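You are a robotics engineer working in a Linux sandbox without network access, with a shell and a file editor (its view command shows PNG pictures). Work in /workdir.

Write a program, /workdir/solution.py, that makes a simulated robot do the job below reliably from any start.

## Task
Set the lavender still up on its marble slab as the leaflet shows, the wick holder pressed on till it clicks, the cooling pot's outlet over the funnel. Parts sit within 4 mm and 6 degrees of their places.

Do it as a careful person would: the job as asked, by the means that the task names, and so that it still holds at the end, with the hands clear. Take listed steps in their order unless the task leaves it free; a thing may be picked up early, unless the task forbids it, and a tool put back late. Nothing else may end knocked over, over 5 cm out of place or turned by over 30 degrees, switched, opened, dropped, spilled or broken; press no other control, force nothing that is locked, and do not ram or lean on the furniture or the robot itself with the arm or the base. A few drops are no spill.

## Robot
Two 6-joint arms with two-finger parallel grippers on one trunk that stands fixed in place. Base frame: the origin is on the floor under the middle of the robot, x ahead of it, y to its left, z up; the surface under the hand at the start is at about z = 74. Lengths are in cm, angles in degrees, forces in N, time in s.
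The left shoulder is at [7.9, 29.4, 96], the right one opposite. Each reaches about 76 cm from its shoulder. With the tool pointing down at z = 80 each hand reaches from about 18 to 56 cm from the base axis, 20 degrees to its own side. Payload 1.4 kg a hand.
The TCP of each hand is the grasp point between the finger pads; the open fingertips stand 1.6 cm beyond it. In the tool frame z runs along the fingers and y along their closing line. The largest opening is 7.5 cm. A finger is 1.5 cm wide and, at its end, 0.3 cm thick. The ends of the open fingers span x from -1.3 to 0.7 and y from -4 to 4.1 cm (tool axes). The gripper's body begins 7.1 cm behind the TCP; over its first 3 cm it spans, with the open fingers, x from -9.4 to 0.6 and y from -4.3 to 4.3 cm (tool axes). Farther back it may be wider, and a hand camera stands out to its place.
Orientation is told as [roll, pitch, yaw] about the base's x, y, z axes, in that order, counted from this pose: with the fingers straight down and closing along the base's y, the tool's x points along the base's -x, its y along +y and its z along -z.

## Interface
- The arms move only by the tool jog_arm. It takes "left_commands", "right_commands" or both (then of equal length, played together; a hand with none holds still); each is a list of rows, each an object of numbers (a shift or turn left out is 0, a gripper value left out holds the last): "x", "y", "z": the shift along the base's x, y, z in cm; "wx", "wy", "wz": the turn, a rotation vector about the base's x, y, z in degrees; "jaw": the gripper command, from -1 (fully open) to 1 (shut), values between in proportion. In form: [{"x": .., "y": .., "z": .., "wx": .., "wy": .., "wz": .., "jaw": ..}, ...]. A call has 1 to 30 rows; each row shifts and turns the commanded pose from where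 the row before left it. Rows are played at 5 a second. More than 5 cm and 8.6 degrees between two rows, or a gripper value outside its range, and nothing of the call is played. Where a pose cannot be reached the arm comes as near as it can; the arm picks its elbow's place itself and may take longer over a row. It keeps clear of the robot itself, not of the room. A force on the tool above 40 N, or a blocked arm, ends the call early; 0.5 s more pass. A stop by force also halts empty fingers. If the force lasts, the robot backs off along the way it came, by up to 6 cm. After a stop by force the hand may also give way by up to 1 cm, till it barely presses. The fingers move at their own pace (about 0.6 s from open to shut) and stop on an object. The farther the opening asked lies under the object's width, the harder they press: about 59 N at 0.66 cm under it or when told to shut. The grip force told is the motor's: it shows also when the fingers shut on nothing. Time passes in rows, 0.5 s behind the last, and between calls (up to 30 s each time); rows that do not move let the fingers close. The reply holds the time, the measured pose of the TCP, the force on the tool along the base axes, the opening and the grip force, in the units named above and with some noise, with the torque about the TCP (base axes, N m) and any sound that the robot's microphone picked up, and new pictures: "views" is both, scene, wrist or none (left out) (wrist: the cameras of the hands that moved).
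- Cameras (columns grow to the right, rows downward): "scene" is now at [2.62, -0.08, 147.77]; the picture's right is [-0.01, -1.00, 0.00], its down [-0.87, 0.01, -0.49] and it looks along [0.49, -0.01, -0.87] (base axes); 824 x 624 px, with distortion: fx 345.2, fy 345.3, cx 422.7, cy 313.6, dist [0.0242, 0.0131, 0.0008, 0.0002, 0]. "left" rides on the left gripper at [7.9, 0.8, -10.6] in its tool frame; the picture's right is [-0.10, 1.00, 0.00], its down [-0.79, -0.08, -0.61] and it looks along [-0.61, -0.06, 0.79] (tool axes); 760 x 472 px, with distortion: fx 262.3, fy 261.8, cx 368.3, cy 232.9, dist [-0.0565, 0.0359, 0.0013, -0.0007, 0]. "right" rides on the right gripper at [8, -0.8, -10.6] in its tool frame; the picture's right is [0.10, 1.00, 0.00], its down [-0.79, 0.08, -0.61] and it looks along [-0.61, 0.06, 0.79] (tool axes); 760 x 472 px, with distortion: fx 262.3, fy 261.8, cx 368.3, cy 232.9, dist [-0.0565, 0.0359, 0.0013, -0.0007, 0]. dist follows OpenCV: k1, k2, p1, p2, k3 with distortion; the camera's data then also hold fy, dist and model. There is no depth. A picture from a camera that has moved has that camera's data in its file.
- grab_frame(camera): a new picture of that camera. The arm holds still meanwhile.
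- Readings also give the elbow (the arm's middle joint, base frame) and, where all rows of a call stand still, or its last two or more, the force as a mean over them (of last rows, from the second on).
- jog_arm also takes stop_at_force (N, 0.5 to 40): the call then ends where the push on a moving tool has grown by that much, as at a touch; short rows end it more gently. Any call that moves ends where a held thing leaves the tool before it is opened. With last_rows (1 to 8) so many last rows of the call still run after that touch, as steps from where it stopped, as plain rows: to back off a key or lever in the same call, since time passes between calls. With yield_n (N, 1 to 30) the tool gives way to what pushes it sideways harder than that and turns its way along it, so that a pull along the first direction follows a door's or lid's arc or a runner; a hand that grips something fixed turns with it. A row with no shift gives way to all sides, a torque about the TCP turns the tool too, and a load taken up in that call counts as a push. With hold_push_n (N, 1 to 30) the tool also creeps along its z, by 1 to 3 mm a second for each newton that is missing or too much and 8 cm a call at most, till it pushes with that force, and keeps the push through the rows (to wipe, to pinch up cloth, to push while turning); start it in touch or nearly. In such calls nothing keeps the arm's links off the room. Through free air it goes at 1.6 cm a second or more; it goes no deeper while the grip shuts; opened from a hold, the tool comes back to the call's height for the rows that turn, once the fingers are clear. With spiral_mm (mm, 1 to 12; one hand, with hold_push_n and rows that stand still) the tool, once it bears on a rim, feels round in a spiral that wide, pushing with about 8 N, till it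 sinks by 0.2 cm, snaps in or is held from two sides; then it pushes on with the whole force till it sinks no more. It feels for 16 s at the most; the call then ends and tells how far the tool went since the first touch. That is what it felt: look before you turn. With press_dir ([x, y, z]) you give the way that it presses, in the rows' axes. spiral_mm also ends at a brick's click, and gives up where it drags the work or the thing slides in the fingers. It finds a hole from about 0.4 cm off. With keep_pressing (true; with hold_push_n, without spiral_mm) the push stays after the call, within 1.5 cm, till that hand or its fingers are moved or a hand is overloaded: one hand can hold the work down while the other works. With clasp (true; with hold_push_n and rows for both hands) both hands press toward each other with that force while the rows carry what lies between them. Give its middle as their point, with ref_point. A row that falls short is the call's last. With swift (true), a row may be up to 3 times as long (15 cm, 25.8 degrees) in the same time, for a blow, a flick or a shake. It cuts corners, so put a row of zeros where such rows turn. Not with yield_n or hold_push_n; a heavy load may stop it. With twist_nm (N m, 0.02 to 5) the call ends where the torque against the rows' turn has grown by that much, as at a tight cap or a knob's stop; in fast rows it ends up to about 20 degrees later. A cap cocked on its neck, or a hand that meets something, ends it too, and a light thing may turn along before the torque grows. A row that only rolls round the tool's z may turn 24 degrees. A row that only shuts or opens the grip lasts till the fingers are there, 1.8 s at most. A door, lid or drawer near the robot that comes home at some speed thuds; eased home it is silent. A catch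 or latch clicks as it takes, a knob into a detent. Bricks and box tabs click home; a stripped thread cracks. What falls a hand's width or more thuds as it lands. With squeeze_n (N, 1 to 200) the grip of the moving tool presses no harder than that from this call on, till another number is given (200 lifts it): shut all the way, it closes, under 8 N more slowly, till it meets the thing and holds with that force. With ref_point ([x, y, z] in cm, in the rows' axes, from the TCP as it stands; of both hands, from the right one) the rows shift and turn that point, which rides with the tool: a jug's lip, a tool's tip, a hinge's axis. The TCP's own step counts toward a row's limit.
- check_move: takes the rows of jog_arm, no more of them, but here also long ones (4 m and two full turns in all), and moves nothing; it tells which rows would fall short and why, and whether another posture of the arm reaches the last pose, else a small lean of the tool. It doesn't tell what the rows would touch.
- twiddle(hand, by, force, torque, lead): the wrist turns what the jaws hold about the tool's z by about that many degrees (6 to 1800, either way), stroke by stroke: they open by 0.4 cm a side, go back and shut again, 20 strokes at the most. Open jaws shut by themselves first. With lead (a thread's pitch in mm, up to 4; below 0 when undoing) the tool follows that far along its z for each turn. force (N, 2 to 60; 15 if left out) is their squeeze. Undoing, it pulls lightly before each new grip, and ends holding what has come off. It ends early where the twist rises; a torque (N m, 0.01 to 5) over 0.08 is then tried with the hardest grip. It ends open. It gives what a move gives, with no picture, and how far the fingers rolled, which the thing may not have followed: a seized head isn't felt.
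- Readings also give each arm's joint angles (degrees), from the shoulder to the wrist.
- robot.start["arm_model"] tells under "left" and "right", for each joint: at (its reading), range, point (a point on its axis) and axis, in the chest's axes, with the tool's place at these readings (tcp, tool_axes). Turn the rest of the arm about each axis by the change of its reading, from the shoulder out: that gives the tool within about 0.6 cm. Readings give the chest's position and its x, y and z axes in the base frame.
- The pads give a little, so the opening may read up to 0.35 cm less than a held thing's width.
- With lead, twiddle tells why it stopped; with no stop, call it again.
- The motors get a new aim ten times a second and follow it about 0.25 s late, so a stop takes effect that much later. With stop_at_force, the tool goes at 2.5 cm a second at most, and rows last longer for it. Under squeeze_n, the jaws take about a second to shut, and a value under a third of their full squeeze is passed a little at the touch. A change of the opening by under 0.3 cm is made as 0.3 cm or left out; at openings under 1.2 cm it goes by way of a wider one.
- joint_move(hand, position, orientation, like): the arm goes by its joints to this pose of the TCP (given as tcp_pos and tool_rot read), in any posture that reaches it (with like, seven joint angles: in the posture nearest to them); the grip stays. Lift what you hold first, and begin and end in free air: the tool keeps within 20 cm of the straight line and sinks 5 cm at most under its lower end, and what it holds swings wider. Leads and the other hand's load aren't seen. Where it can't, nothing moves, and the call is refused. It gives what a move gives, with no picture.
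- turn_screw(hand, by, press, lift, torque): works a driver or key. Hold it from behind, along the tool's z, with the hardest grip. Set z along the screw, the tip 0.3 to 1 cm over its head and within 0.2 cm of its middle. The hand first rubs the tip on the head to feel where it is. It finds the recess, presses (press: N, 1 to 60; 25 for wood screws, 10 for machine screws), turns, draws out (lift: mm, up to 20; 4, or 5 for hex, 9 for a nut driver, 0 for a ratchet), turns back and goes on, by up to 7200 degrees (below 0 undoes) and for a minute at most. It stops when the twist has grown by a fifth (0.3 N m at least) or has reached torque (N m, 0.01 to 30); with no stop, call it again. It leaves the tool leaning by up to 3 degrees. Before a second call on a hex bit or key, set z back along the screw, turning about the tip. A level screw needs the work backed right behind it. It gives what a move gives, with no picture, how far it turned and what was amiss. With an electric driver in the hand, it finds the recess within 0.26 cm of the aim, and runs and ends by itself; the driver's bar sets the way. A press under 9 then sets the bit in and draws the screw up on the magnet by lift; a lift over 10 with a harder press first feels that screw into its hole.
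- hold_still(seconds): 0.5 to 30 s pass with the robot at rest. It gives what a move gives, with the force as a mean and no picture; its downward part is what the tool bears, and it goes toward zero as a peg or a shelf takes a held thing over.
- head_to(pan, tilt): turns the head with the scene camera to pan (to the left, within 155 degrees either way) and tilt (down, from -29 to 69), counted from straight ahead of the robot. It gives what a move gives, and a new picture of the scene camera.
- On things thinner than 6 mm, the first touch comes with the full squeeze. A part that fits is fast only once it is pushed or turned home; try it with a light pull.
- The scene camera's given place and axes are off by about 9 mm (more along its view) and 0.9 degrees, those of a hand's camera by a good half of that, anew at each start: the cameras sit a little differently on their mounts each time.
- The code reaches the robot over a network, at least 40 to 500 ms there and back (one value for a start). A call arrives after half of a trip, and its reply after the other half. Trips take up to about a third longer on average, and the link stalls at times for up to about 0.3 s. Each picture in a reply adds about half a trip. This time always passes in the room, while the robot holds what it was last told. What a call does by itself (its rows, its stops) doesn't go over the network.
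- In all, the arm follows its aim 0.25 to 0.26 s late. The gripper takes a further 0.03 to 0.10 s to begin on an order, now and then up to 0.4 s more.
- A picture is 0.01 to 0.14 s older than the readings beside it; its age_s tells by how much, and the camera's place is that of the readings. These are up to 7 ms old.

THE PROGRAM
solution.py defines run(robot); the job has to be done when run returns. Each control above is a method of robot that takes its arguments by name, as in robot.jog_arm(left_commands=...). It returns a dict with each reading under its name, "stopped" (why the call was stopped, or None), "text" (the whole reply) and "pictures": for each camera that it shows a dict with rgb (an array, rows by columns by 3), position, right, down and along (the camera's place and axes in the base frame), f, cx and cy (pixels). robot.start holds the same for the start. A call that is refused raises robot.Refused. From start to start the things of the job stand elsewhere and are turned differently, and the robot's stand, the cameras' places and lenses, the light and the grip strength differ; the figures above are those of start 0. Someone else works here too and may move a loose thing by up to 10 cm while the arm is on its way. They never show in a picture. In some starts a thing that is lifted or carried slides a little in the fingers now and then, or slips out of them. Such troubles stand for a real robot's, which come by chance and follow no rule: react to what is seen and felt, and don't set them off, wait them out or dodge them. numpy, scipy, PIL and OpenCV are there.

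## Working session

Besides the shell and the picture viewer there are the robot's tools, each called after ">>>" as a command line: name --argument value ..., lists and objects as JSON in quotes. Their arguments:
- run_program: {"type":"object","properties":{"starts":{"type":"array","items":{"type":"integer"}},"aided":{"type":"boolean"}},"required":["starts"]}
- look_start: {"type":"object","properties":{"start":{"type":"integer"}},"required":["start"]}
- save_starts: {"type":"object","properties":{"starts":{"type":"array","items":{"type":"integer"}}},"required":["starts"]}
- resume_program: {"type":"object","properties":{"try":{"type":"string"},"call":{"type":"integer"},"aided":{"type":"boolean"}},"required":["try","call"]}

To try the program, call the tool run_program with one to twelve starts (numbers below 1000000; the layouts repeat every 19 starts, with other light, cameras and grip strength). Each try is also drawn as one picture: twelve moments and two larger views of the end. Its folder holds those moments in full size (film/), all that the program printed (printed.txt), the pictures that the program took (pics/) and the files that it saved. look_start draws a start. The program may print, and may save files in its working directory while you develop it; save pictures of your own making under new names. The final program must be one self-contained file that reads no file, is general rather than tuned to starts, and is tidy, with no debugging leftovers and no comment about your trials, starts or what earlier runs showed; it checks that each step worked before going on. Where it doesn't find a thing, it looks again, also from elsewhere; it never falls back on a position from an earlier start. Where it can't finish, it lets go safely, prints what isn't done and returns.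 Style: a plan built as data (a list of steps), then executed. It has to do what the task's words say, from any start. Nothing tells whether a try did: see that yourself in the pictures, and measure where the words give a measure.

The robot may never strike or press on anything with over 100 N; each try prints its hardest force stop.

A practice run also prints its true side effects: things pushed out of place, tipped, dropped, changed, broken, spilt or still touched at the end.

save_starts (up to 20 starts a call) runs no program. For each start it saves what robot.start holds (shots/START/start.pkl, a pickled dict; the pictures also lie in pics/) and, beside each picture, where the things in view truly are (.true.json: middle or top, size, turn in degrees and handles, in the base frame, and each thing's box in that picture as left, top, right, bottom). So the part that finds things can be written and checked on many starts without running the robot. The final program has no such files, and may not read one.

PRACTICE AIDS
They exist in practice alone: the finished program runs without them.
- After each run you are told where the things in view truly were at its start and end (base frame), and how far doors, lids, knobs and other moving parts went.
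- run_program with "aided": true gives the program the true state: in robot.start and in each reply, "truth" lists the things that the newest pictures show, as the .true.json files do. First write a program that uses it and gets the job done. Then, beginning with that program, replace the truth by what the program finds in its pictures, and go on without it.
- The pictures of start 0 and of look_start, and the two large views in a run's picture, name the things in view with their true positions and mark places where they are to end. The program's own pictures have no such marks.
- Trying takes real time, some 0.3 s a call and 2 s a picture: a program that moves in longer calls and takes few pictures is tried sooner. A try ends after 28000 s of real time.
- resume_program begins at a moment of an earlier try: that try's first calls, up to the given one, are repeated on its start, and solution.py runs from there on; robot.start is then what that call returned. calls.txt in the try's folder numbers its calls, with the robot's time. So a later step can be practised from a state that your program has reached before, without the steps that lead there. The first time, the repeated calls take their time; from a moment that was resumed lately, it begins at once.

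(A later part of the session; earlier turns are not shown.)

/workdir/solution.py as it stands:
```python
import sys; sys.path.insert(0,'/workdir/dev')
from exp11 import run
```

>>> run_program --starts '[2005,105,86,124,143,162,181,200,219,238]' --aided true

```text
start 2005: the program ran to its end; ended at 241 s after 78 calls; force stops 0; side effects: none; picture: runs/048_start2005/film.png
truly, at the start (base frame, cm): marble slab middle [46.1, -13.7, 75.0], turned -87.0 degrees; spirit burner middle [43.3, 40.5, 75.6], turned -68.0 degrees; iron trivet middle [44.1, 14.3, 76.9], turned 82.0 degrees; copper boiler middle [56.3, 14.7, 77.7], turned -88.0 degrees; copper column middle [67.9, 27.1, 76.8], turned 163.0 degrees; lavender sieve middle [33.0, 22.7, 77.0], turned 168.0 degrees; onion dome middle [55.5, 26.1, 77.3], turned 91.0 degrees; scent flask middle [42.3, -37.6, 76.5], turned -73.0 degrees; little funnel middle [50.5, -37.7, 75.4], turned -24.0 degrees; walnut pedestal middle [33.2, -23.1, 77.5], turned -175.0 degrees; cooling pot middle [61.5, -18.0, 77.7], turned 68.0 degrees; cooling coil middle [36.3, -53.1, 79.2], turned -56.0 degrees; swan neck pipe middle [63.5, -43.0, 79.4], turned -90.0 degrees; still thermometer middle [76.6, -38.8, 75.1], turned 100.0 degrees; wick holder middle [61.1, 0.0, 74.9], turned -10.0 degrees; pipe holder middle [61.0, -43.0, 77.2], turned -90.0 degrees
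truly, at the end (base frame, cm): marble slab middle [46.1, -13.7, 75.0], turned -87.0 degrees; spirit burner middle [43.3, 40.5, 75.6], turned -68.0 degrees; iron trivet middle [44.1, 14.3, 76.9], turned 82.0 degrees; copper boiler middle [56.3, 14.7, 77.7], turned -88.0 degrees; copper column middle [67.9, 27.1, 76.8], turned 163.0 degrees; lavender sieve middle [33.0, 22.7, 77.0], turned 168.0 degrees; onion dome middle [55.5, 26.1, 77.3], turned 91.0 degrees; scent flask middle [42.3, -37.6, 76.5], turned -73.0 degrees; little funnel middle [34.8, -7.9, 75.4], turned 8.0 degrees; walnut pedestal middle [33.2, -23.1, 77.5], turned -175.0 degrees; cooling pot middle [61.5, -18.0, 77.7], turned 68.0 degrees; cooling coil middle [36.3, -53.1, 79.2], turned -56.0 degrees; swan neck pipe middle [45.0, -36.5, 75.0], turned 19.0 degrees; still thermometer middle [76.6, -38.8, 75.1], turned 100.0 degrees; wick holder middle [61.1, 0.0, 74.9], turned -10.0 degrees; pipe holder middle [60.9, -43.0, 77.2], turned -90.0 degrees
[51] trouble the thermometer stands elsewhere than it seemed
[55] trouble the thermometer stands elsewhere than it seemed
[76] trouble the hand does not line up with the thermometer
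calls 78 sim 240.6 real 657

start 105: the program ran to its end; ended at 255 s after 94 calls; force stops 0; side effects: none; picture: runs/048_start105/film.png
truly, at the start (base frame, cm): marble slab middle [46.1, -13.7, 75.0], turned -87.0 degrees; spirit burner middle [43.3, 40.5, 75.6], turned -68.0 degrees; iron trivet middle [44.1, 14.3, 76.9], turned 82.0 degrees; copper boiler middle [56.3, 14.7, 77.7], turned -88.0 degrees; copper column middle [67.9, 27.1, 76.8], turned 163.0 degrees; lavender sieve middle [33.0, 22.7, 77.0], turned 168.0 degrees; onion dome middle [55.5, 26.1, 77.3], turned 91.0 degrees; scent flask middle [42.3, -37.6, 76.5], turned -73.0 degrees; little funnel middle [50.5, -37.7, 75.4], turned -24.0 degrees; walnut pedestal middle [33.2, -23.1, 77.5], turned -175.0 degrees; cooling pot middle [61.5, -18.0, 77.7], turned 68.0 degrees; cooling coil middle [36.3, -53.1, 79.2], turned -56.0 degrees; swan neck pipe middle [63.5, -43.0, 79.4], turned -90.0 degrees; still thermometer middle [76.6, -38.8, 75.1], turned 100.0 degrees; wick holder middle [61.1, 0.0, 74.9], turned -10.0 degrees; pipe holder middle [61.0, -43.0, 77.2], turned -90.0 degrees
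truly, at the end (base frame, cm): marble slab middle [46.1, -13.7, 75.0], turned -87.0 degrees; spirit burner middle [43.3, 40.5, 75.6], turned -68.0 degrees; iron trivet middle [44.1, 14.3, 76.9], turned 82.0 degrees; copper boiler middle [56.3, 14.7, 77.7], turned -88.0 degrees; copper column middle [67.9, 27.1, 76.8], turned 163.0 degrees; lavender sieve middle [33.0, 22.7, 77.0], turned 168.0 degrees; onion dome middle [55.5, 26.1, 77.3], turned 91.0 degrees; scent flask middle [33.3, -35.8, 76.5], turned -74.0 degrees; little funnel middle [34.6, -7.4, 75.4], turned 4.0 degrees; walnut pedestal middle [33.2, -23.1, 77.5], turned -175.0 degrees; cooling pot middle [61.5, -18.0, 77.7], turned 68.0 degrees; cooling coil middle [36.3, -53.1, 79.2], turned -56.0 degrees; swan neck pipe middle [45.0, -33.7, 75.0], turned -8.0 degrees; still thermometer middle [76.6, -38.8, 75.1], turned 100.0 degrees; wick holder middle [61.1, 0.0, 74.9], turned -10.0 degrees; pipe holder middle [61.2, -42.8, 77.2], turned -93.0 degrees
[49] trouble the thermometer stands elsewhere than it seemed
[70] trouble the hand does not line up with the thermometer
[92] trouble the hand does not line up with the thermometer
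calls 94 sim 254.6 real 690

start 86: the program ran to its end; ended at 187 s after 60 calls; force stops 0; side effects: none; picture: runs/048_start86/film.png
truly, at the start (base frame, cm): marble slab middle [46.1, -13.7, 75.0], turned -87.0 degrees; spirit burner middle [43.3, 40.5, 75.6], turned -68.0 degrees; iron trivet middle [44.1, 14.3, 76.9], turned 82.0 degrees; copper boiler middle [56.3, 14.7, 77.7], turned -88.0 degrees; copper column middle [67.9, 27.1, 76.8], turned 163.0 degrees; lavender sieve middle [33.0, 22.7, 77.0], turned 168.0 degrees; onion dome middle [55.5, 26.1, 77.3], turned 91.0 degrees; scent flask middle [42.3, -37.6, 76.5], turned -73.0 degrees; little funnel middle [50.5, -37.7, 75.4], turned -24.0 degrees; walnut pedestal middle [33.2, -23.1, 77.5], turned -175.0 degrees; cooling pot middle [61.5, -18.0, 77.7], turned 68.0 degrees; cooling coil middle [36.3, -53.1, 79.2], turned -56.0 degrees; swan neck pipe middle [63.5, -43.0, 79.4], turned -90.0 degrees; still thermometer middle [76.6, -38.8, 75.1], turned 100.0 degrees; wick holder middle [61.1, 0.0, 74.9], turned -10.0 degrees; spindle holder middle [42.5, 85.5, 76.2], turned -90.0 degrees
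truly, at the end (base frame, cm): marble slab middle [46.1, -13.7, 75.0], turned -87.0 degrees; spirit burner middle [43.3, 40.5, 75.6], turned -68.0 degrees; iron trivet middle [44.1, 14.3, 76.9], turned 82.0 degrees; copper boiler middle [56.3, 14.7, 77.7], turned -88.0 degrees; copper column middle [67.9, 27.1, 76.8], turned 163.0 degrees; lavender sieve middle [33.0, 22.7, 77.0], turned 168.0 degrees; onion dome middle [55.5, 26.1, 77.3], turned 91.0 degrees; scent flask middle [42.3, -37.6, 76.5], turned -73.0 degrees; little funnel middle [34.7, -33.6, 75.4], turned 49.0 degrees; walnut pedestal middle [33.2, -23.1, 77.5], turned -175.0 degrees; cooling pot middle [61.5, -18.0, 77.7], turned 68.0 degrees; cooling coil middle [36.3, -53.1, 79.2], turned -56.0 degrees; swan neck pipe middle [46.6, -30.2, 75.9], turned -14.0 degrees; still thermometer middle [76.6, -38.8, 75.1], turned 100.0 degrees; wick holder middle [61.1, 0.0, 74.9], turned -10.0 degrees; pipe holder middle [60.8, -43.0, 77.2], turned -91.0 degrees
[52] trouble the thermometer stands elsewhere than it seemed
[56] trouble the thermometer is not where it should be
[60] trouble no arm can take the thermometer to its place
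calls 60 sim 186.5 real 538

start 124: the program ran to its end; ended at 190 s after 63 calls; force stops 0; side effects: none; picture: runs/048_start124/film.png
truly, at the start (base frame, cm): marble slab middle [46.1, -13.7, 75.0], turned -87.0 degrees; spirit burner middle [43.3, 40.5, 75.6], turned -68.0 degrees; iron trivet middle [44.1, 14.3, 76.9], turned 82.0 degrees; copper boiler middle [56.3, 14.7, 77.7], turned -88.0 degrees; copper column middle [67.9, 27.1, 76.8], turned 163.0 degrees; lavender sieve middle [33.0, 22.7, 77.0], turned 168.0 degrees; onion dome middle [55.5, 26.1, 77.3], turned 91.0 degrees; scent flask middle [42.3, -37.6, 76.5], turned -73.0 degrees; little funnel middle [50.5, -37.7, 75.4], turned -24.0 degrees; walnut pedestal middle [33.2, -23.1, 77.5], turned -175.0 degrees; cooling pot middle [61.5, -18.0, 77.7], turned 68.0 degrees; cooling coil middle [36.3, -53.1, 79.2], turned -56.0 degrees; swan neck pipe middle [63.5, -43.0, 79.4], turned -90.0 degrees; still thermometer middle [76.6, -38.8, 75.1], turned 100.0 degrees; wick holder middle [61.1, 0.0, 74.9], turned -10.0 degrees; pipe holder middle [61.0, -43.0, 77.2], turned -90.0 degrees
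truly, at the end (base frame, cm): marble slab middle [46.1, -13.7, 75.0], turned -87.0 degrees; spirit burner middle [43.3, 40.5, 75.6], turned -68.0 degrees; iron trivet middle [44.1, 14.3, 76.9], turned 82.0 degrees; copper boiler middle [56.3, 14.7, 77.7], turned -88.0 degrees; copper column middle [67.9, 27.1, 76.8], turned 163.0 degrees; lavender sieve middle [33.0, 22.7, 77.0], turned 168.0 degrees; onion dome middle [55.5, 26.1, 77.3], turned 91.0 degrees; scent flask middle [41.6, -37.9, 76.5], turned -72.0 degrees; little funnel middle [34.4, -30.4, 75.4], turned 60.0 degrees; walnut pedestal middle [33.2, -23.1, 77.5], turned -175.0 degrees; cooling pot middle [61.5, -18.0, 77.7], turned 68.0 degrees; cooling coil middle [36.3, -53.1, 79.2], turned -56.0 degrees; swan neck pipe middle [46.1, -35.8, 75.6], turned -78.0 degrees; still thermometer middle [76.6, -38.8, 75.1], turned 100.0 degrees; wick holder middle [61.1, 0.0, 74.9], turned -10.0 degrees; pipe holder middle [60.7, -42.9, 77.2], turned -92.0 degrees
[54] trouble the thermometer stands elsewhere than it seemed
[59] trouble the thermometer is not where it should be
[63] trouble no arm can take the thermometer to its place
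calls 63 sim 190.2 real 526

start 143: the program ran to its end; ended at 187 s after 61 calls; force stops 0; side effects: none; picture: runs/048_start143/film.png
truly, at the start (base frame, cm): marble slab middle [46.1, -13.7, 75.0], turned -87.0 degrees; spirit burner middle [43.3, 40.5, 75.6], turned -68.0 degrees; iron trivet middle [44.1, 14.3, 76.9], turned 82.0 degrees; copper boiler middle [56.3, 14.7, 77.7], turned -88.0 degrees; copper column middle [67.9, 27.1, 76.8], turned 163.0 degrees; lavender sieve middle [33.0, 22.7, 77.0], turned 168.0 degrees; onion dome middle [55.5, 26.1, 77.3], turned 91.0 degrees; scent flask middle [42.3, -37.6, 76.5], turned -73.0 degrees; little funnel middle [50.5, -37.7, 75.4], turned -24.0 degrees; walnut pedestal middle [33.2, -23.1, 77.5], turned -175.0 degrees; cooling pot middle [61.5, -18.0, 77.7], turned 68.0 degrees; cooling coil middle [36.3, -53.1, 79.2], turned -56.0 degrees; swan neck pipe middle [63.5, -43.0, 79.4], turned -90.0 degrees; still thermometer middle [76.6, -38.8, 75.1], turned 100.0 degrees; wick holder middle [61.1, 0.0, 74.9], turned -10.0 degrees; pipe holder middle [61.0, -43.0, 77.2], turned -90.0 degrees
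truly, at the end (base frame, cm): marble slab middle [46.1, -13.7, 75.0], turned -87.0 degrees; spirit burner middle [43.3, 40.5, 75.6], turned -68.0 degrees; iron trivet middle [44.1, 14.3, 76.9], turned 82.0 degrees; copper boiler middle [56.3, 14.7, 77.7], turned -88.0 degrees; copper column middle [67.9, 27.1, 76.8], turned 163.0 degrees; lavender sieve middle [33.0, 22.7, 77.0], turned 168.0 degrees; onion dome middle [55.5, 26.1, 77.3], turned 91.0 degrees; scent flask middle [42.3, -37.6, 76.5], turned -73.0 degrees; little funnel middle [34.7, -7.5, 75.4], turned 4.0 degrees; walnut pedestal middle [33.2, -23.1, 77.5], turned -175.0 degrees; cooling pot middle [61.5, -18.0, 77.7], turned 68.0 degrees; cooling coil middle [36.3, -53.1, 79.2], turned -56.0 degrees; swan neck pipe middle [43.2, -35.3, 77.4], turned -107.0 degrees; still thermometer middle [76.6, -38.8, 75.1], turned 100.0 degrees; wick holder middle [61.1, 0.0, 74.9], turned -10.0 degrees; pipe holder middle [60.9, -43.1, 77.2], turned -90.0 degrees
[49] trouble the thermometer stands elsewhere than it seemed
[52] trouble the thermometer stands elsewhere than it seemed
[56] trouble the thermometer is not where it should be
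calls 61 sim 186.8 real 506

start 162: the program ran to its end; ended at 240 s after 80 calls; force stops 0; side effects: none; picture: runs/048_start162/film.png
truly, at the start (base frame, cm): marble slab middle [46.1, -13.7, 75.0], turned -87.0 degrees; spirit burner middle [43.3, 40.5, 75.6], turned -68.0 degrees; iron trivet middle [44.1, 14.3, 76.9], turned 82.0 degrees; copper boiler middle [56.3, 14.7, 77.7], turned -88.0 degrees; copper column middle [67.9, 27.1, 76.8], turned 163.0 degrees; lavender sieve middle [33.0, 22.7, 77.0], turned 168.0 degrees; onion dome middle [55.5, 26.1, 77.3], turned 91.0 degrees; scent flask middle [42.3, -37.6, 76.5], turned -73.0 degrees; little funnel middle [50.5, -37.7, 75.4], turned -24.0 degrees; walnut pedestal middle [33.2, -23.1, 77.5], turned -175.0 degrees; cooling pot middle [61.5, -18.0, 77.7], turned 68.0 degrees; cooling coil middle [36.3, -53.1, 79.2], turned -56.0 degrees; swan neck pipe middle [63.5, -43.0, 79.4], turned -90.0 degrees; still thermometer middle [76.6, -38.8, 75.1], turned 100.0 degrees; wick holder middle [61.1, 0.0, 74.9], turned -10.0 degrees; pipe holder middle [61.0, -43.0, 77.2], turned -90.0 degrees
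truly, at the end (base frame, cm): marble slab middle [46.1, -13.7, 75.0], turned -87.0 degrees; spirit burner middle [43.3, 40.5, 75.6], turned -68.0 degrees; iron trivet middle [44.1, 14.3, 76.9], turned 82.0 degrees; copper boiler middle [56.3, 14.7, 77.7], turned -88.0 degrees; copper column middle [67.9, 27.1, 76.8], turned 163.0 degrees; lavender sieve middle [33.0, 22.7, 77.0], turned 168.0 degrees; onion dome middle [55.5, 26.1, 77.3], turned 91.0 degrees; scent flask middle [42.0, -39.2, 76.5], turned -68.0 degrees; little funnel middle [34.9, -8.1, 75.4], turned -6.0 degrees; walnut pedestal middle [33.2, -23.1, 77.5], turned -175.0 degrees; cooling pot middle [61.5, -18.0, 77.7], turned 68.0 degrees; cooling coil middle [36.3, -53.1, 79.2], turned -56.0 degrees; swan neck pipe middle [45.1, -35.5, 75.0], turned 26.0 degrees; still thermometer middle [76.6, -38.8, 75.1], turned 100.0 degrees; wick holder middle [61.1, 0.0, 74.9], turned -10.0 degrees; pipe holder middle [61.3, -42.6, 77.2], turned -94.0 degrees
[51] trouble the thermometer stands elsewhere than it seemed
[56] trouble out of the right arm's reach
[78] trouble the hand does not line up with the thermometer
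calls 80 sim 240.1 real 703

start 181: the program ran to its end; ended at 244 s after 75 calls; force stops 0; side effects: none; picture: runs/048_start181/film.png
truly, at the start (base frame, cm): marble slab middle [46.1, -13.7, 75.0], turned -87.0 degrees; spirit burner middle [43.3, 40.5, 75.6], turned -68.0 degrees; iron trivet middle [44.1, 14.3, 76.9], turned 82.0 degrees; copper boiler middle [56.3, 14.7, 77.7], turned -88.0 degrees; copper column middle [67.9, 27.1, 76.8], turned 163.0 degrees; lavender sieve middle [33.0, 22.7, 77.0], turned 168.0 degrees; onion dome middle [55.5, 26.1, 77.3], turned 91.0 degrees; scent flask middle [42.3, -37.6, 76.5], turned -73.0 degrees; little funnel middle [50.5, -37.7, 75.4], turned -24.0 degrees; walnut pedestal middle [33.2, -23.1, 77.5], turned -175.0 degrees; cooling pot middle [61.5, -18.0, 77.7], turned 68.0 degrees; cooling coil middle [36.3, -53.1, 79.2], turned -56.0 degrees; swan neck pipe middle [63.5, -43.0, 79.4], turned -90.0 degrees; still thermometer middle [76.6, -38.8, 75.1], turned 100.0 degrees; wick holder middle [61.1, 0.0, 74.9], turned -10.0 degrees; pipe holder middle [61.0, -43.0, 77.2], turned -90.0 degrees
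truly, at the end (base frame, cm): marble slab middle [46.1, -13.7, 75.0], turned -87.0 degrees; spirit burner middle [43.3, 40.5, 75.6], turned -68.0 degrees; iron trivet middle [44.1, 14.3, 76.9], turned 82.0 degrees; copper boiler middle [56.3, 14.7, 77.7], turned -88.0 degrees; copper column middle [67.9, 27.1, 76.8], turned 163.0 degrees; lavender sieve middle [33.0, 22.7, 77.0], turned 168.0 degrees; onion dome middle [55.5, 26.1, 77.3], turned 91.0 degrees; scent flask middle [42.4, -37.9, 76.5], turned -72.0 degrees; little funnel middle [34.4, -33.5, 75.4], turned 51.0 degrees; walnut pedestal middle [33.2, -23.1, 77.5], turned -175.0 degrees; cooling pot middle [61.5, -18.0, 77.7], turned 68.0 degrees; cooling coil middle [36.3, -53.1, 79.2], turned -56.0 degrees; swan neck pipe middle [45.2, -37.4, 75.0], turned 9.0 degrees; still thermometer middle [78.2, -32.6, 75.1], turned -131.0 degrees; wick holder middle [61.1, 0.0, 74.9], turned -10.0 degrees; pipe holder middle [60.9, -43.0, 77.2], turned -90.0 degrees
[51] trouble the thermometer is not where it should be
[61] trouble the thermometer is not where it should be
[70] trouble the thermometer is not where it should be
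calls 75 sim 243.4 real 651

start 200: the program ran to its end; ended at 215 s after 76 calls; force stops 0; side effects: none; picture: runs/048_start200/film.png
truly, at the start (base frame, cm): marble slab middle [46.1, -13.7, 75.0], turned -87.0 degrees; spirit burner middle [43.3, 40.5, 75.6], turned -68.0 degrees; iron trivet middle [44.1, 14.3, 76.9], turned 82.0 degrees; copper boiler middle [56.3, 14.7, 77.7], turned -88.0 degrees; copper column middle [67.9, 27.1, 76.8], turned 163.0 degrees; lavender sieve middle [33.0, 22.7, 77.0], turned 168.0 degrees; onion dome middle [55.5, 26.1, 77.3], turned 91.0 degrees; scent flask middle [42.3, -37.6, 76.5], turned -73.0 degrees; little funnel middle [50.5, -37.7, 75.4], turned -24.0 degrees; walnut pedestal middle [33.2, -23.1, 77.5], turned -175.0 degrees; cooling pot middle [61.5, -18.0, 77.7], turned 68.0 degrees; cooling coil middle [36.3, -53.1, 79.2], turned -56.0 degrees; swan neck pipe middle [63.5, -43.0, 79.4], turned -90.0 degrees; still thermometer middle [76.6, -38.8, 75.1], turned 100.0 degrees; wick holder middle [61.1, 0.0, 74.9], turned -10.0 degrees; pipe holder middle [61.0, -43.0, 77.2], turned -90.0 degrees
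truly, at the end (base frame, cm): marble slab middle [46.1, -13.7, 75.0], turned -87.0 degrees; spirit burner middle [43.3, 40.5, 75.6], turned -68.0 degrees; iron trivet middle [44.1, 14.3, 76.9], turned 82.0 degrees; copper boiler middle [56.3, 14.7, 77.7], turned -88.0 degrees; copper column middle [67.9, 27.1, 76.8], turned 163.0 degrees; lavender sieve middle [33.0, 22.7, 77.0], turned 168.0 degrees; onion dome middle [55.5, 26.1, 77.3], turned 91.0 degrees; scent flask middle [42.3, -37.6, 76.5], turned -73.0 degrees; little funnel middle [36.5, 6.2, 75.4], turned 38.0 degrees; walnut pedestal middle [33.2, -23.1, 77.5], turned -175.0 degrees; cooling pot middle [61.5, -18.0, 77.7], turned 68.0 degrees; cooling coil middle [36.3, -53.1, 79.2], turned -56.0 degrees; swan neck pipe middle [49.6, -33.6, 75.9], turned -43.0 degrees; still thermometer middle [76.6, -38.8, 75.1], turned 100.0 degrees; wick holder middle [61.1, 0.0, 74.9], turned -10.0 degrees; pipe holder middle [61.3, -42.8, 77.2], turned -93.0 degrees
[50] trouble the thermometer stands elsewhere than it seemed
[71] trouble the hand does not line up with the thermometer
[74] trouble the thermometer stands elsewhere than it seemed
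calls 76 sim 214.8 real 591

start 219: the program ran to its end; ended at 130 s after 44 calls; force stops 0; side effects: none; picture: runs/048_start219/film.png
truly, at the start (base frame, cm): marble slab middle [46.1, -13.7, 75.0], turned -87.0 degrees; spirit burner middle [43.3, 40.5, 75.6], turned -68.0 degrees; iron trivet middle [44.1, 14.3, 76.9], turned 82.0 degrees; copper boiler middle [56.3, 14.7, 77.7], turned -88.0 degrees; copper column middle [67.9, 27.1, 76.8], turned 163.0 degrees; lavender sieve middle [33.0, 22.7, 77.0], turned 168.0 degrees; onion dome middle [55.5, 26.1, 77.3], turned 91.0 degrees; scent flask middle [42.3, -37.6, 76.5], turned -73.0 degrees; little funnel middle [50.5, -37.7, 75.4], turned -24.0 degrees; walnut pedestal middle [33.2, -23.1, 77.5], turned -175.0 degrees; cooling pot middle [61.5, -18.0, 77.7], turned 68.0 degrees; cooling coil middle [36.3, -53.1, 79.2], turned -56.0 degrees; swan neck pipe middle [63.5, -43.0, 79.4], turned -90.0 degrees; still thermometer middle [76.6, -38.8, 75.1], turned 100.0 degrees; wick holder middle [61.1, 0.0, 74.9], turned -10.0 degrees; pipe holder middle [61.0, -43.0, 77.2], turned -90.0 degrees
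truly, at the end (base frame, cm): marble slab middle [46.1, -13.7, 75.0], turned -87.0 degrees; spirit burner middle [43.3, 40.5, 75.6], turned -68.0 degrees; iron trivet middle [44.1, 14.3, 76.9], turned 82.0 degrees; copper boiler middle [56.3, 14.7, 77.7], turned -88.0 degrees; copper column middle [67.9, 27.1, 76.8], turned 163.0 degrees; lavender sieve middle [33.0, 22.7, 77.0], turned 168.0 degrees; onion dome middle [55.5, 26.1, 77.3], turned 91.0 degrees; scent flask middle [42.3, -37.6, 76.5], turned -73.0 degrees; little funnel middle [33.6, -34.7, 75.4], turned 53.0 degrees; walnut pedestal middle [33.2, -23.1, 77.5], turned -175.0 degrees; cooling pot middle [61.5, -18.0, 77.7], turned 68.0 degrees; cooling coil middle [36.3, -53.1, 79.2], turned -56.0 degrees; swan neck pipe middle [63.3, -42.7, 80.6], turned -92.0 degrees; still thermometer middle [76.6, -38.8, 75.1], turned 100.0 degrees; wick holder middle [61.1, 0.0, 74.9], turned -10.0 degrees; pipe holder middle [60.9, -43.0, 77.2], turned -90.0 degrees
Traceback (most recent call last):
  File "/workdir/dev/logger.py", line 36, in run
    try: main(Spy(),st,put) if main else S.run(Spy())
         ~~~~^^^^^^^^^^^^^^
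  File "/workdir/dev/exp11.py", line 13, in rest
    arm=job.arms[job.transfer.hand]; job.pick(arm); job.shed(arm); job.transfer=None; job.lost.clear(); sc.add('pipe',standing((40,0,TABLE-60)))
                                     ~~~~~~~~^^^^^
  File "/workdir/dev/still.py", line 2329, in pick
    arm.glide(raised(arm.tool, 1.2), raised(arm.tool, self.transfer.rise), look=True)
    ~~~~~~~~~^^^^^^^^^^^^^^^^^^^^^^^^^^^^^^^^^^^^^^^^^^^^^^^^^^^^^^^^^^^^^^^^^^^^^^^^
  File "/workdir/dev/still.py", line 1661, in glide
    self.follow(np.array(postures), **options)
    ~~~~~~~~~~~^^^^^^^^^^^^^^^^^^^^^^^^^^^^^^^
  File "/workdir/dev/logger.py", line 32, in fo2
    q0,l0,lag=a.joints,a.load,a.lag; fo(a,postures,**k); put('follow',st['n'],st['step'],dict(h=a.hand,q0=q0,goal=postures[-1],q=a.joints,cmd=a.command,sense=a.sense,load0=l0,load=a.load,give=a.give(a.joints),lag=lag,stack=stack()))
                                     ~~^^^^^^^^^^^^^^^^
  File "/workdir/dev/still.py", line 1623, in follow
    self.play(commands, **options)
    ~~~~~~~~~^^^^^^^^^^^^^^^^^^^^^
  File "/workdir/dev/still.py", line 1605, in play
    self.jog(rows[begin:begin + 30], **({"views": "wrist"} if look and begin + 30 >= len(rows) else {}))
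    ~~~~~~~~^^^^^^^^^^^^^^^^^^^^^^^^^^^^^^^^^^^^^^^^^^^^^^^^^^^^^^^^^^^^^^^^^^^^^^^^^^^^^^^^^^^^^^^^^^^^
  File "/workdir/dev/still.py", line 1566, in jog
    raise Trouble(self.reply["stopped"])
still.Trouble: stopped in row 6 (right hand): the held thing left the tool; the commanded pose is now the measured one

calls 44 sim 129.3 real 338

start 238: the program ran to its end; ended at 251 s after 94 calls; force stops 0; side effects: hs holder is still touched; picture: runs/048_start238/film.png
truly, at the start (base frame, cm): marble slab middle [46.1, -13.7, 75.0], turned -87.0 degrees; spirit burner middle [43.3, 40.5, 75.6], turned -68.0 degrees; iron trivet middle [44.1, 14.3, 76.9], turned 82.0 degrees; copper boiler middle [56.3, 14.7, 77.7], turned -88.0 degrees; copper column middle [67.9, 27.1, 76.8], turned 163.0 degrees; lavender sieve middle [33.0, 22.7, 77.0], turned 168.0 degrees; onion dome middle [55.5, 26.1, 77.3], turned 91.0 degrees; scent flask middle [42.3, -37.6, 76.5], turned -73.0 degrees; little funnel middle [50.5, -37.7, 75.4], turned -24.0 degrees; walnut pedestal middle [33.2, -23.1, 77.5], turned -175.0 degrees; cooling pot middle [61.5, -18.0, 77.7], turned 68.0 degrees; cooling coil middle [36.3, -53.1, 79.2], turned -56.0 degrees; swan neck pipe middle [63.5, -43.0, 79.4], turned -90.0 degrees; still thermometer middle [76.6, -38.8, 75.1], turned 100.0 degrees; wick holder middle [61.1, 0.0, 74.9], turned -10.0 degrees; pipe holder middle [61.0, -43.0, 77.2], turned -90.0 degrees
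truly, at the end (base frame, cm): marble slab middle [46.1, -13.7, 75.0], turned -87.0 degrees; spirit burner middle [43.3, 40.5, 75.6], turned -68.0 degrees; iron trivet middle [44.1, 14.3, 76.9], turned 82.0 degrees; copper boiler middle [56.3, 14.7, 77.7], turned -88.0 degrees; copper column middle [67.9, 27.1, 76.8], turned 163.0 degrees; lavender sieve middle [33.0, 22.7, 77.0], turned 168.0 degrees; onion dome middle [55.5, 26.1, 77.3], turned 91.0 degrees; scent flask middle [42.1, -37.6, 76.5], turned -73.0 degrees; little funnel middle [36.2, 6.5, 75.4], turned 36.0 degrees; walnut pedestal middle [33.2, -23.1, 77.5], turned -175.0 degrees; cooling pot middle [61.5, -18.0, 77.7], turned 68.0 degrees; cooling coil middle [36.3, -53.1, 79.2], turned -56.0 degrees; swan neck pipe middle [48.5, -41.1, 75.0], turned -117.0 degrees; still thermometer middle [76.6, -38.8, 75.1], turned 100.0 degrees; wick holder middle [61.1, 0.0, 74.9], turned -10.0 degrees; pipe holder middle [61.1, -42.9, 77.2], turned -91.0 degrees
[50] trouble out of the right arm's reach
[71] trouble the hand does not line up with the thermometer
[93] trouble the hand does not line up with the thermometer
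calls 94 sim 251.4 real 684
```

```bash
cd /workdir; cp solution.py dev/last_wrapper_solution.py; cp runs/045_start2000/solution.py solution.py; wc solution.py; ls dev dev/src; diff <(cat dev/src_v13/*.py) <(cat dev/src/*.py)
```

```text
  2544  15494 128370 solution.py
dev:
__pycache__
a1.py
a10.py
a11.py
a12.py
a13.py
a14.pkl
a14.py
a15.py
a16.py
a17.py
a2.py
a3.py
a4.py
a5.py
a6.py
a7.py
a8.py
a9.py
acc.py
build.sh
bund.py
cal1.pkl
chk045.py
cmd.pkl
dp.pkl
dropper.py
e1.py
e2.py
e3.py
e4.py
e5.py
ed.py
eh.pkl
exp1.py
exp10.py
exp11.py
exp12.py
exp2.py
exp3.py
exp4.py
exp5.py
exp6.py
exp7.py
exp8.py
exp9.py
ey.pkl
ey2.pkl
fake.out
fake.py
fb.py
feas.py
ff.py
ff2.py
fing.py
fol.pkl
fr.py
fs.py
full.py
full_a.pkl
full_b.pkl
full_c.pkl
full_d.pkl
full_e.pkl
full_f.pkl
full_g.pkl
full_h.pkl
full_i.pkl
full_j.pkl
full_k.pkl
fv.py
fz.py
heads.pkl
heads.py
held.py
hr.py
hr2.py
hr3.py
hr_a.log
hr_a.pkl
hr_b.log
hr_b.pkl
hs.py
kb.py
kb2.pkl
kb2.py
kin0.py
kit0.txt
kit1.txt
kit2.txt
kit3.txt
kit4.txt
kit5.txt
kit6.txt
kit7.txt
kit8.txt
kit9.txt
kitfit.py
kp.py
last_wrapper_solution.py
lay.py
leaf.pkl
leaf2.pkl
lens.py
lf.py
lg.py
lib0.py
lib1.py
logger.py
mask_0_left.npy
mask_0_right.npy
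mask_10_left.npy
mask_10_right.npy
mask_3_left.npy
mask_3_right.npy
miss.py
mk5.py
mk9.py
mode
ov.py
p8.py
rec.py
rp.py
run_cap.py
sh1.py
sh2.py
sh3.py
sh4.py
sh5.py
sh6.py
side.py
sideplan.pkl
sideplan.py
sr.py
sr2.py
src
src_v1
src_v10
src_v11
src_v12
src_v13
src_v2
src_v3
src_v4
src_v5
src_v6
src_v7
src_v8
src_v9
st.pkl
st.py
stiff.py
still.py
sv.py
sz.py
t.py
t10.py
t11.py
t12.py
t13.py
t14.pkl
t14.py
t15.py
t16.py
t17.py
t18.py
t19.py
t2.py
t20.py
t21.py
t22.py
t23.py
t24.py
t25.py
t26.py
t27.py
t28.py
t29.py
t3.py
t30.py
t31.py
t32.py
t33.py
t34.py
t35.py
t36.py
t37.py
t38.py
t39.py
t4.py
t40.py
t41.py
t42.py
t43.py
t44.py
t5.py
t6.py
t7.py
t8.py
t9.py
top.py
tr.py
v1.py
var1.log
var1.sh
var2.log
var2.sh
var3.log
var3.sh
vis0.py
wk.py
wrapper_solution.py
yw.py
yw2.py
yw3.py
yw4.py

dev/src:
10_geometry.py
20_arm.py
30_kit.py
40_sight.py
42_fit.py
45_find.py
47_fallen.py
50_belief.py
55_scene.py
60_control.py
70_plan.py
72_grips.py
80_job.py
561,562c561,562
<     ], [Grip(3.05, 0.7, squeeze=22), *(Grip(3.05, tips, squeeze=22, meagre=1) for tips in (1.45, 1.8)),
<         Grip(3.05, 1.45, squeeze=22, meagre=2, bite=0.6)], weight=0.25, lies=(42, 90)),
---
>     ], [Grip(3.05, tips, squeeze=22, meagre=meagre) for meagre, tips in enumerate((0.7, 1.45, 1.45, 1.6))],
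>         weight=0.25, lies=(42, 90)),
1367c1367,1368
<     It also keeps the scores of the yaws that are still `unsure`, and the hands and tool poses `tried` for gripping.
---
>     It also keeps the scores of the yaws that are still `unsure`, the hands and tool poses `tried` for gripping,
>     and the x of the table's near `edge`.
1373c1374
<         self.things, self.unsure, self.tried = [], {}, []
---
>         self.things, self.unsure, self.tried, self.edge = [], {}, [], 33.0
1382a1384,1388
>     def clearance(self, points, *left_out):
>         """How far points are from the other things, and from a strip along the table's near edge."""
>         gaps = [part.distance(local(frame, points)) for part, frame in self.placed(*left_out)]
>         return np.min([points[:, 0] - self.edge - 2.5, *gaps], axis=0)
> 
1401a1408,1411
>     def see_edge(self, view):
>         spots = table_spots(view)
>         self.edge = max(spots[abs(spots[:, 1] - y) < 3, 0].min(initial=self.edge) for y in (-30, 0, 30))
> 
1515a1526
> STRETCHED = 38.0
1585c1596
<         """Plays one row for each command, comes to rest and, if asked, takes a picture."""
---
>         """Plays one row for each command, comes to rest (a stretched arm takes longer) and may take a picture."""
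1591c1602
<         rows += [{"z": 0.0}] * (1 + look)
---
>         rows += [{"z": 0.0}] * (1 + look + 5 * int(commands[-1][2] < STRETCHED))
1840c1851
<     cost = np.full(grip.tools.shape[:2], 2.0 * grip.meagre)
---
>     cost = np.full(grip.tools.shape[:2], grip.meagre * (grip.meagre + 1.0))
1862c1873
<         gap = min(other.distance(local(frame, swept)).min() for other, frame in scene.placed("pipe rest"))
---
>         gap = scene.clearance(swept, "pipe rest").min()
1877,1878c1888
<         skin = apply(seat(scene, stop), KIT[name].skin)
<         if all(other.distance(local(frame, skin)).min() > 2.5 for other, frame in scene.placed(name, stop.onto)):
---
>         if scene.clearance(apply(seat(scene, stop), KIT[name].skin), name, stop.onto).min() > 2.5:
1988c1998,1999
<         self.cost, self.turn, self.aside = costs.min(), turns[costs.argmin()], np.zeros(3)
---
>         self.cost, self.turn = costs.min(), turns[costs.argmin()]
>         self.aside = self.short = np.zeros(3)
1996c2007
<         return pose(self.aside) @ goal
---
>         return pose(self.aside - self.short) @ goal
2018c2029
<         It aims a little short, because the soft wrist lets a part that meets something slide outward.
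---
>         Till it is in, it aims a little short, because the soft wrist lets a part that meets something slide outward.
2023c2034
<         self.aside = aside - 0.06 * unit(yielding) * LEVEL
---
>         self.aside, self.short = aside, 0.06 * unit(yielding) * LEVEL
2035a2047
>                 self.short = np.zeros(3)
2054a2067,2068
> # How much the errors of a hand's place and turn count when it closes on a part.
> GRIP_WEIGHTS = np.array([1, 1.2, 0.8, 3, 3, 3])
2260a2275
>         self.scene.see_edge(self.first_view)
2270a2286,2297
>     def line_up(self, arm, tool):
>         """Trims the open hand about the part; for a meagre grip, till a picture shows that the tips are right."""
>         for tolerance in (0.2, 0.25, 0.3, 0.45):
>             arm.trim(tool(0), PAD, GRIP_WEIGHTS, 0.17, tries=3)
>             if not self.transfer.grip.meagre:
>                 return
>             arm.look()
>             self.study(arm, self.transfer.step.part)
>             if arm.trim(tool(0), PAD, GRIP_WEIGHTS, tolerance, tries=0) < tolerance:
>                 return
>         raise Trouble(f"the hand does not line up with the {self.transfer.step.part}")
> 
2291c2318
<         arm.trim(tool(0), PAD, np.array([1, 1.2, 0.8, 3, 3, 3]), 0.17, tries=3)
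---
>         self.line_up(arm, tool)
2421,2422c2448
<         middles = apply(held, KIT[name].middle)[:, 0]
<         gaps = np.min([part.distance(local(frame, middles)) for part, frame in room.things], axis=0) - KIT[name].radius
---
>         gaps = self.scene.clearance(apply(held, KIT[name].middle)[:, 0], name) - KIT[name].radius
```

```bash
cd /workdir; cat dev/exp11.py; cat dev/lg.py; cat dev/wrapper_solution.py; cat dev/build.sh
```

```text
"""practice: clear the way to the far thermometer, then grip it several times"""
import os,re,logger,numpy as np, still as S
from still import *
def rest(robot,st,put):
    job=Job(robot,PLAN); job.get_to_know(); sc=job.scene
    c=Choice(sc,'funnel',sc.placed('funnel')); stops=[s for s in islice(stopovers(sc,'funnel',job.random),80) if s.seat[1]>-8 or s.seat[0]<39]
    job.transfer=min((c.easiest(None,s) for s in stops[:12]),key=lambda w:w.cost); st['step']='funnel'; arm=job.arms[job.transfer.hand]
    try: job.pick(arm); job.place(arm); job.transfer=None
    except Trouble as t: S.print('trouble',t); job.recover()
    c=Choice(sc,'pipe',sc.placed('pipe')); stops=[s for s in islice(stopovers(sc,'pipe',job.random,True),60) if s.seat[1]>-12]
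    job.transfer=min((c.easiest(None,s) for s in stops),key=lambda w:w.cost); st['step']='pipe'
    if np.isinf(job.transfer.cost): job.transfer=c.easiest(None,PIPE_AT_REST)
    arm=job.arms[job.transfer.hand]; job.pick(arm); job.shed(arm); job.transfer=None; job.lost.clear(); sc.add('pipe',standing((40,0,TABLE-60)))
    job.done=[PLAN[-2]]; goal=min(islice(stopovers(sc,'thermometer',job.random),20),key=lambda s:s.seat[1]); job.plan=[PLAN[-2],goal]
    so=S.Arm.set_opening
    def so2(a,opening,**k):
        if opening==0 and job.transfer.step.part=='thermometer':
            pass
            so(a,opening,views='wrist',**k); put('shot',st['n'],'after',a.reply['pictures'][a.hand],a.tool,sc.frame('thermometer'),job.transfer,a.joints)
        else: so(a,opening,**k)
    S.Arm.set_opening=so2
    n=0
    while n<3:
        try:
            job.transfer=job.choose(goal); arm=job.arms[job.transfer.hand]
            if job.transfer.step.part=='pipe rest': job.slide(arm); job.transfer=None; continue
            n+=1; job.take_hold(arm); S.print('gripped',arm.opening); sc.hand_over('thermometer',None)
            arm.set_opening(job.transfer.grip.opening); job.lift(arm,5); sc.tried.clear(); sc.doubt('thermometer',SHOVED); job.transfer=None; job.park(arm)
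        except Trouble as t:
            S.print('trouble',t); n+=0.01
            if not job.transfer: break
            job.recover(); job.losses.clear()
            if 'thermometer' not in sc.things: job.search_from_head()
            if 'thermometer' not in sc.things: break
def run(robot):
    logger.CAP=135; logger.run(robot,main=rest)
from kitfit import *
import glob
def load(run):
    E=[]
    for name in sorted(glob.glob(f'/workdir/runs/{run}/log*.pkl')):
        f=open(name,'rb')
        while True:
            try: E.append(pickle.load(f))
            except Exception: break
    return E
def pic(e):
    p=dict(e[4]); p['rgb']=cv2.imdecode(p['rgb'],1); return p
def centre(n,F):
    k=KIT[n]; c={'pot':(1.93,0,3.75),'pipe':(6.75,0,4.75),'pipe rest':(6.75,-2.5,3.24),'slab':(0,0,1)}.get(n,(0,0,k.height/2)); return apply(F,np.array(c,float))[0]
def world_yaw(E):
    """yaw of the belief's frame against the true one, from the parts at the first pick"""
    T={}
    for e in E:
        if e[0]=='see':
            T={**e[9],**T}; F=e[8]
            if e[2]=='wick holder': break
    N=[n for n in T if n in F and n not in('leaflet','burner','wick holder')]
    if len(N)<3: return np.eye(3)
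    A=np.array([centre(n,F[n])[:2]@[1,1j] for n in N]); B=np.array([np.array(T[n]['centre'][:2])@[1,1j] for n in N])
    for _ in range(2):
        r=np.vdot(A-A.mean(),B-B.mean()); r/=abs(r); k=abs((A-A.mean())*r-B+B.mean())<1.5; A,B=(A[k],B[k]) if k.sum()>2 else (A,B)
    return about(UP,np.degrees(np.angle(r)))
def show(E,lo=0,hi=9999,calls=True):
    W=world_yaw(E)
    for e in E:
        if not lo<=e[1]<=hi: continue
        if e[0]=='call' and calls:
            _,n,step,name,k,r,T,rt,_,stack=e; h=k.get('hand') or ('left' if 'left_commands' in k else 'right'); rows=k.get(h+'_commands',[])
            extra=[l for l in r['text'].split('\n') if not re.match(r'(time|left_|right_|chest|head pan|picture|left joints|right joints|stops so far)',l)]
            print(f'{n} t{r["time"]:.0f} r{rt:.0f} {stack.split("/",1)[-1]} {len(rows)}r',{a:b for a,b in k.items() if a in('hold_push_n','squeeze_n')} or '',np.array(r[h+'_tcp_pos']),'F',np.round(r[h+'_ft_force']),'w',r[h+'_gripper_width'],' '.join(extra)[:300])
        if e[0]=='see':
            _,n,step,cam,p,before,doubts,Q,F,T,stack=e; o=f'   see{n} '+' '.join(f'{a[:3]}{q*100:.0f}'+(f'/{s:.0f}' if s>6 else '') for a,(q,s,sh) in Q.items() if sh>.3 or a==step)
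            st=next((s for s in PLAN if s.part==step),None)
            if st and step in T and step in F:
                ref=st.onto if st.onto in T and 'place' in stack else 'slab'
                if ref in T:
                    tr=np.array(T[step]['centre'])-T[ref]['centre']; es=W@(centre(step,F[step])-centre(ref,F[ref])); o+=f' | true-{ref[:3]} {tr} err {es-tr} tilt {T[step].get("tilt")}/{lean(F[step]):.1f}'
            print(o)
        if e[0]=='follow' and calls and e[3]['load']!=e[3]['load0']: print(f"   load {e[3]['load']:.2f}")
        if e[0]=='plan': t=e[3]; print(f'PLAN {e[2]} onto {t.step.onto} {t.hand} cost {t.cost:.1f} pitch {np.degrees(np.arccos(-t.tool[2,2])):.0f}')
        if e[0]=='print': print('PRINT',e[3])
if __name__=='__main__':
    show(load(sys.argv[1]),*[int(a) for a in sys.argv[2:]])
import sys; sys.path.insert(0,'/workdir/dev')
from logger import run
#!/bin/bash
cd /workdir/dev; cat src/*.py | python -c "
import re,sys
s=sys.stdin.read()
s=re.sub(r'\n+# -{10,} (.*)\n',lambda m:'\n\n\n# '+'-'*(92-len(m[1]))+' '+m[1]+'\n',s)
s=re.sub(r'\n{4,}','\n\n\n',s).rstrip()+'\n'
open('still.py','w').write(s)"
```

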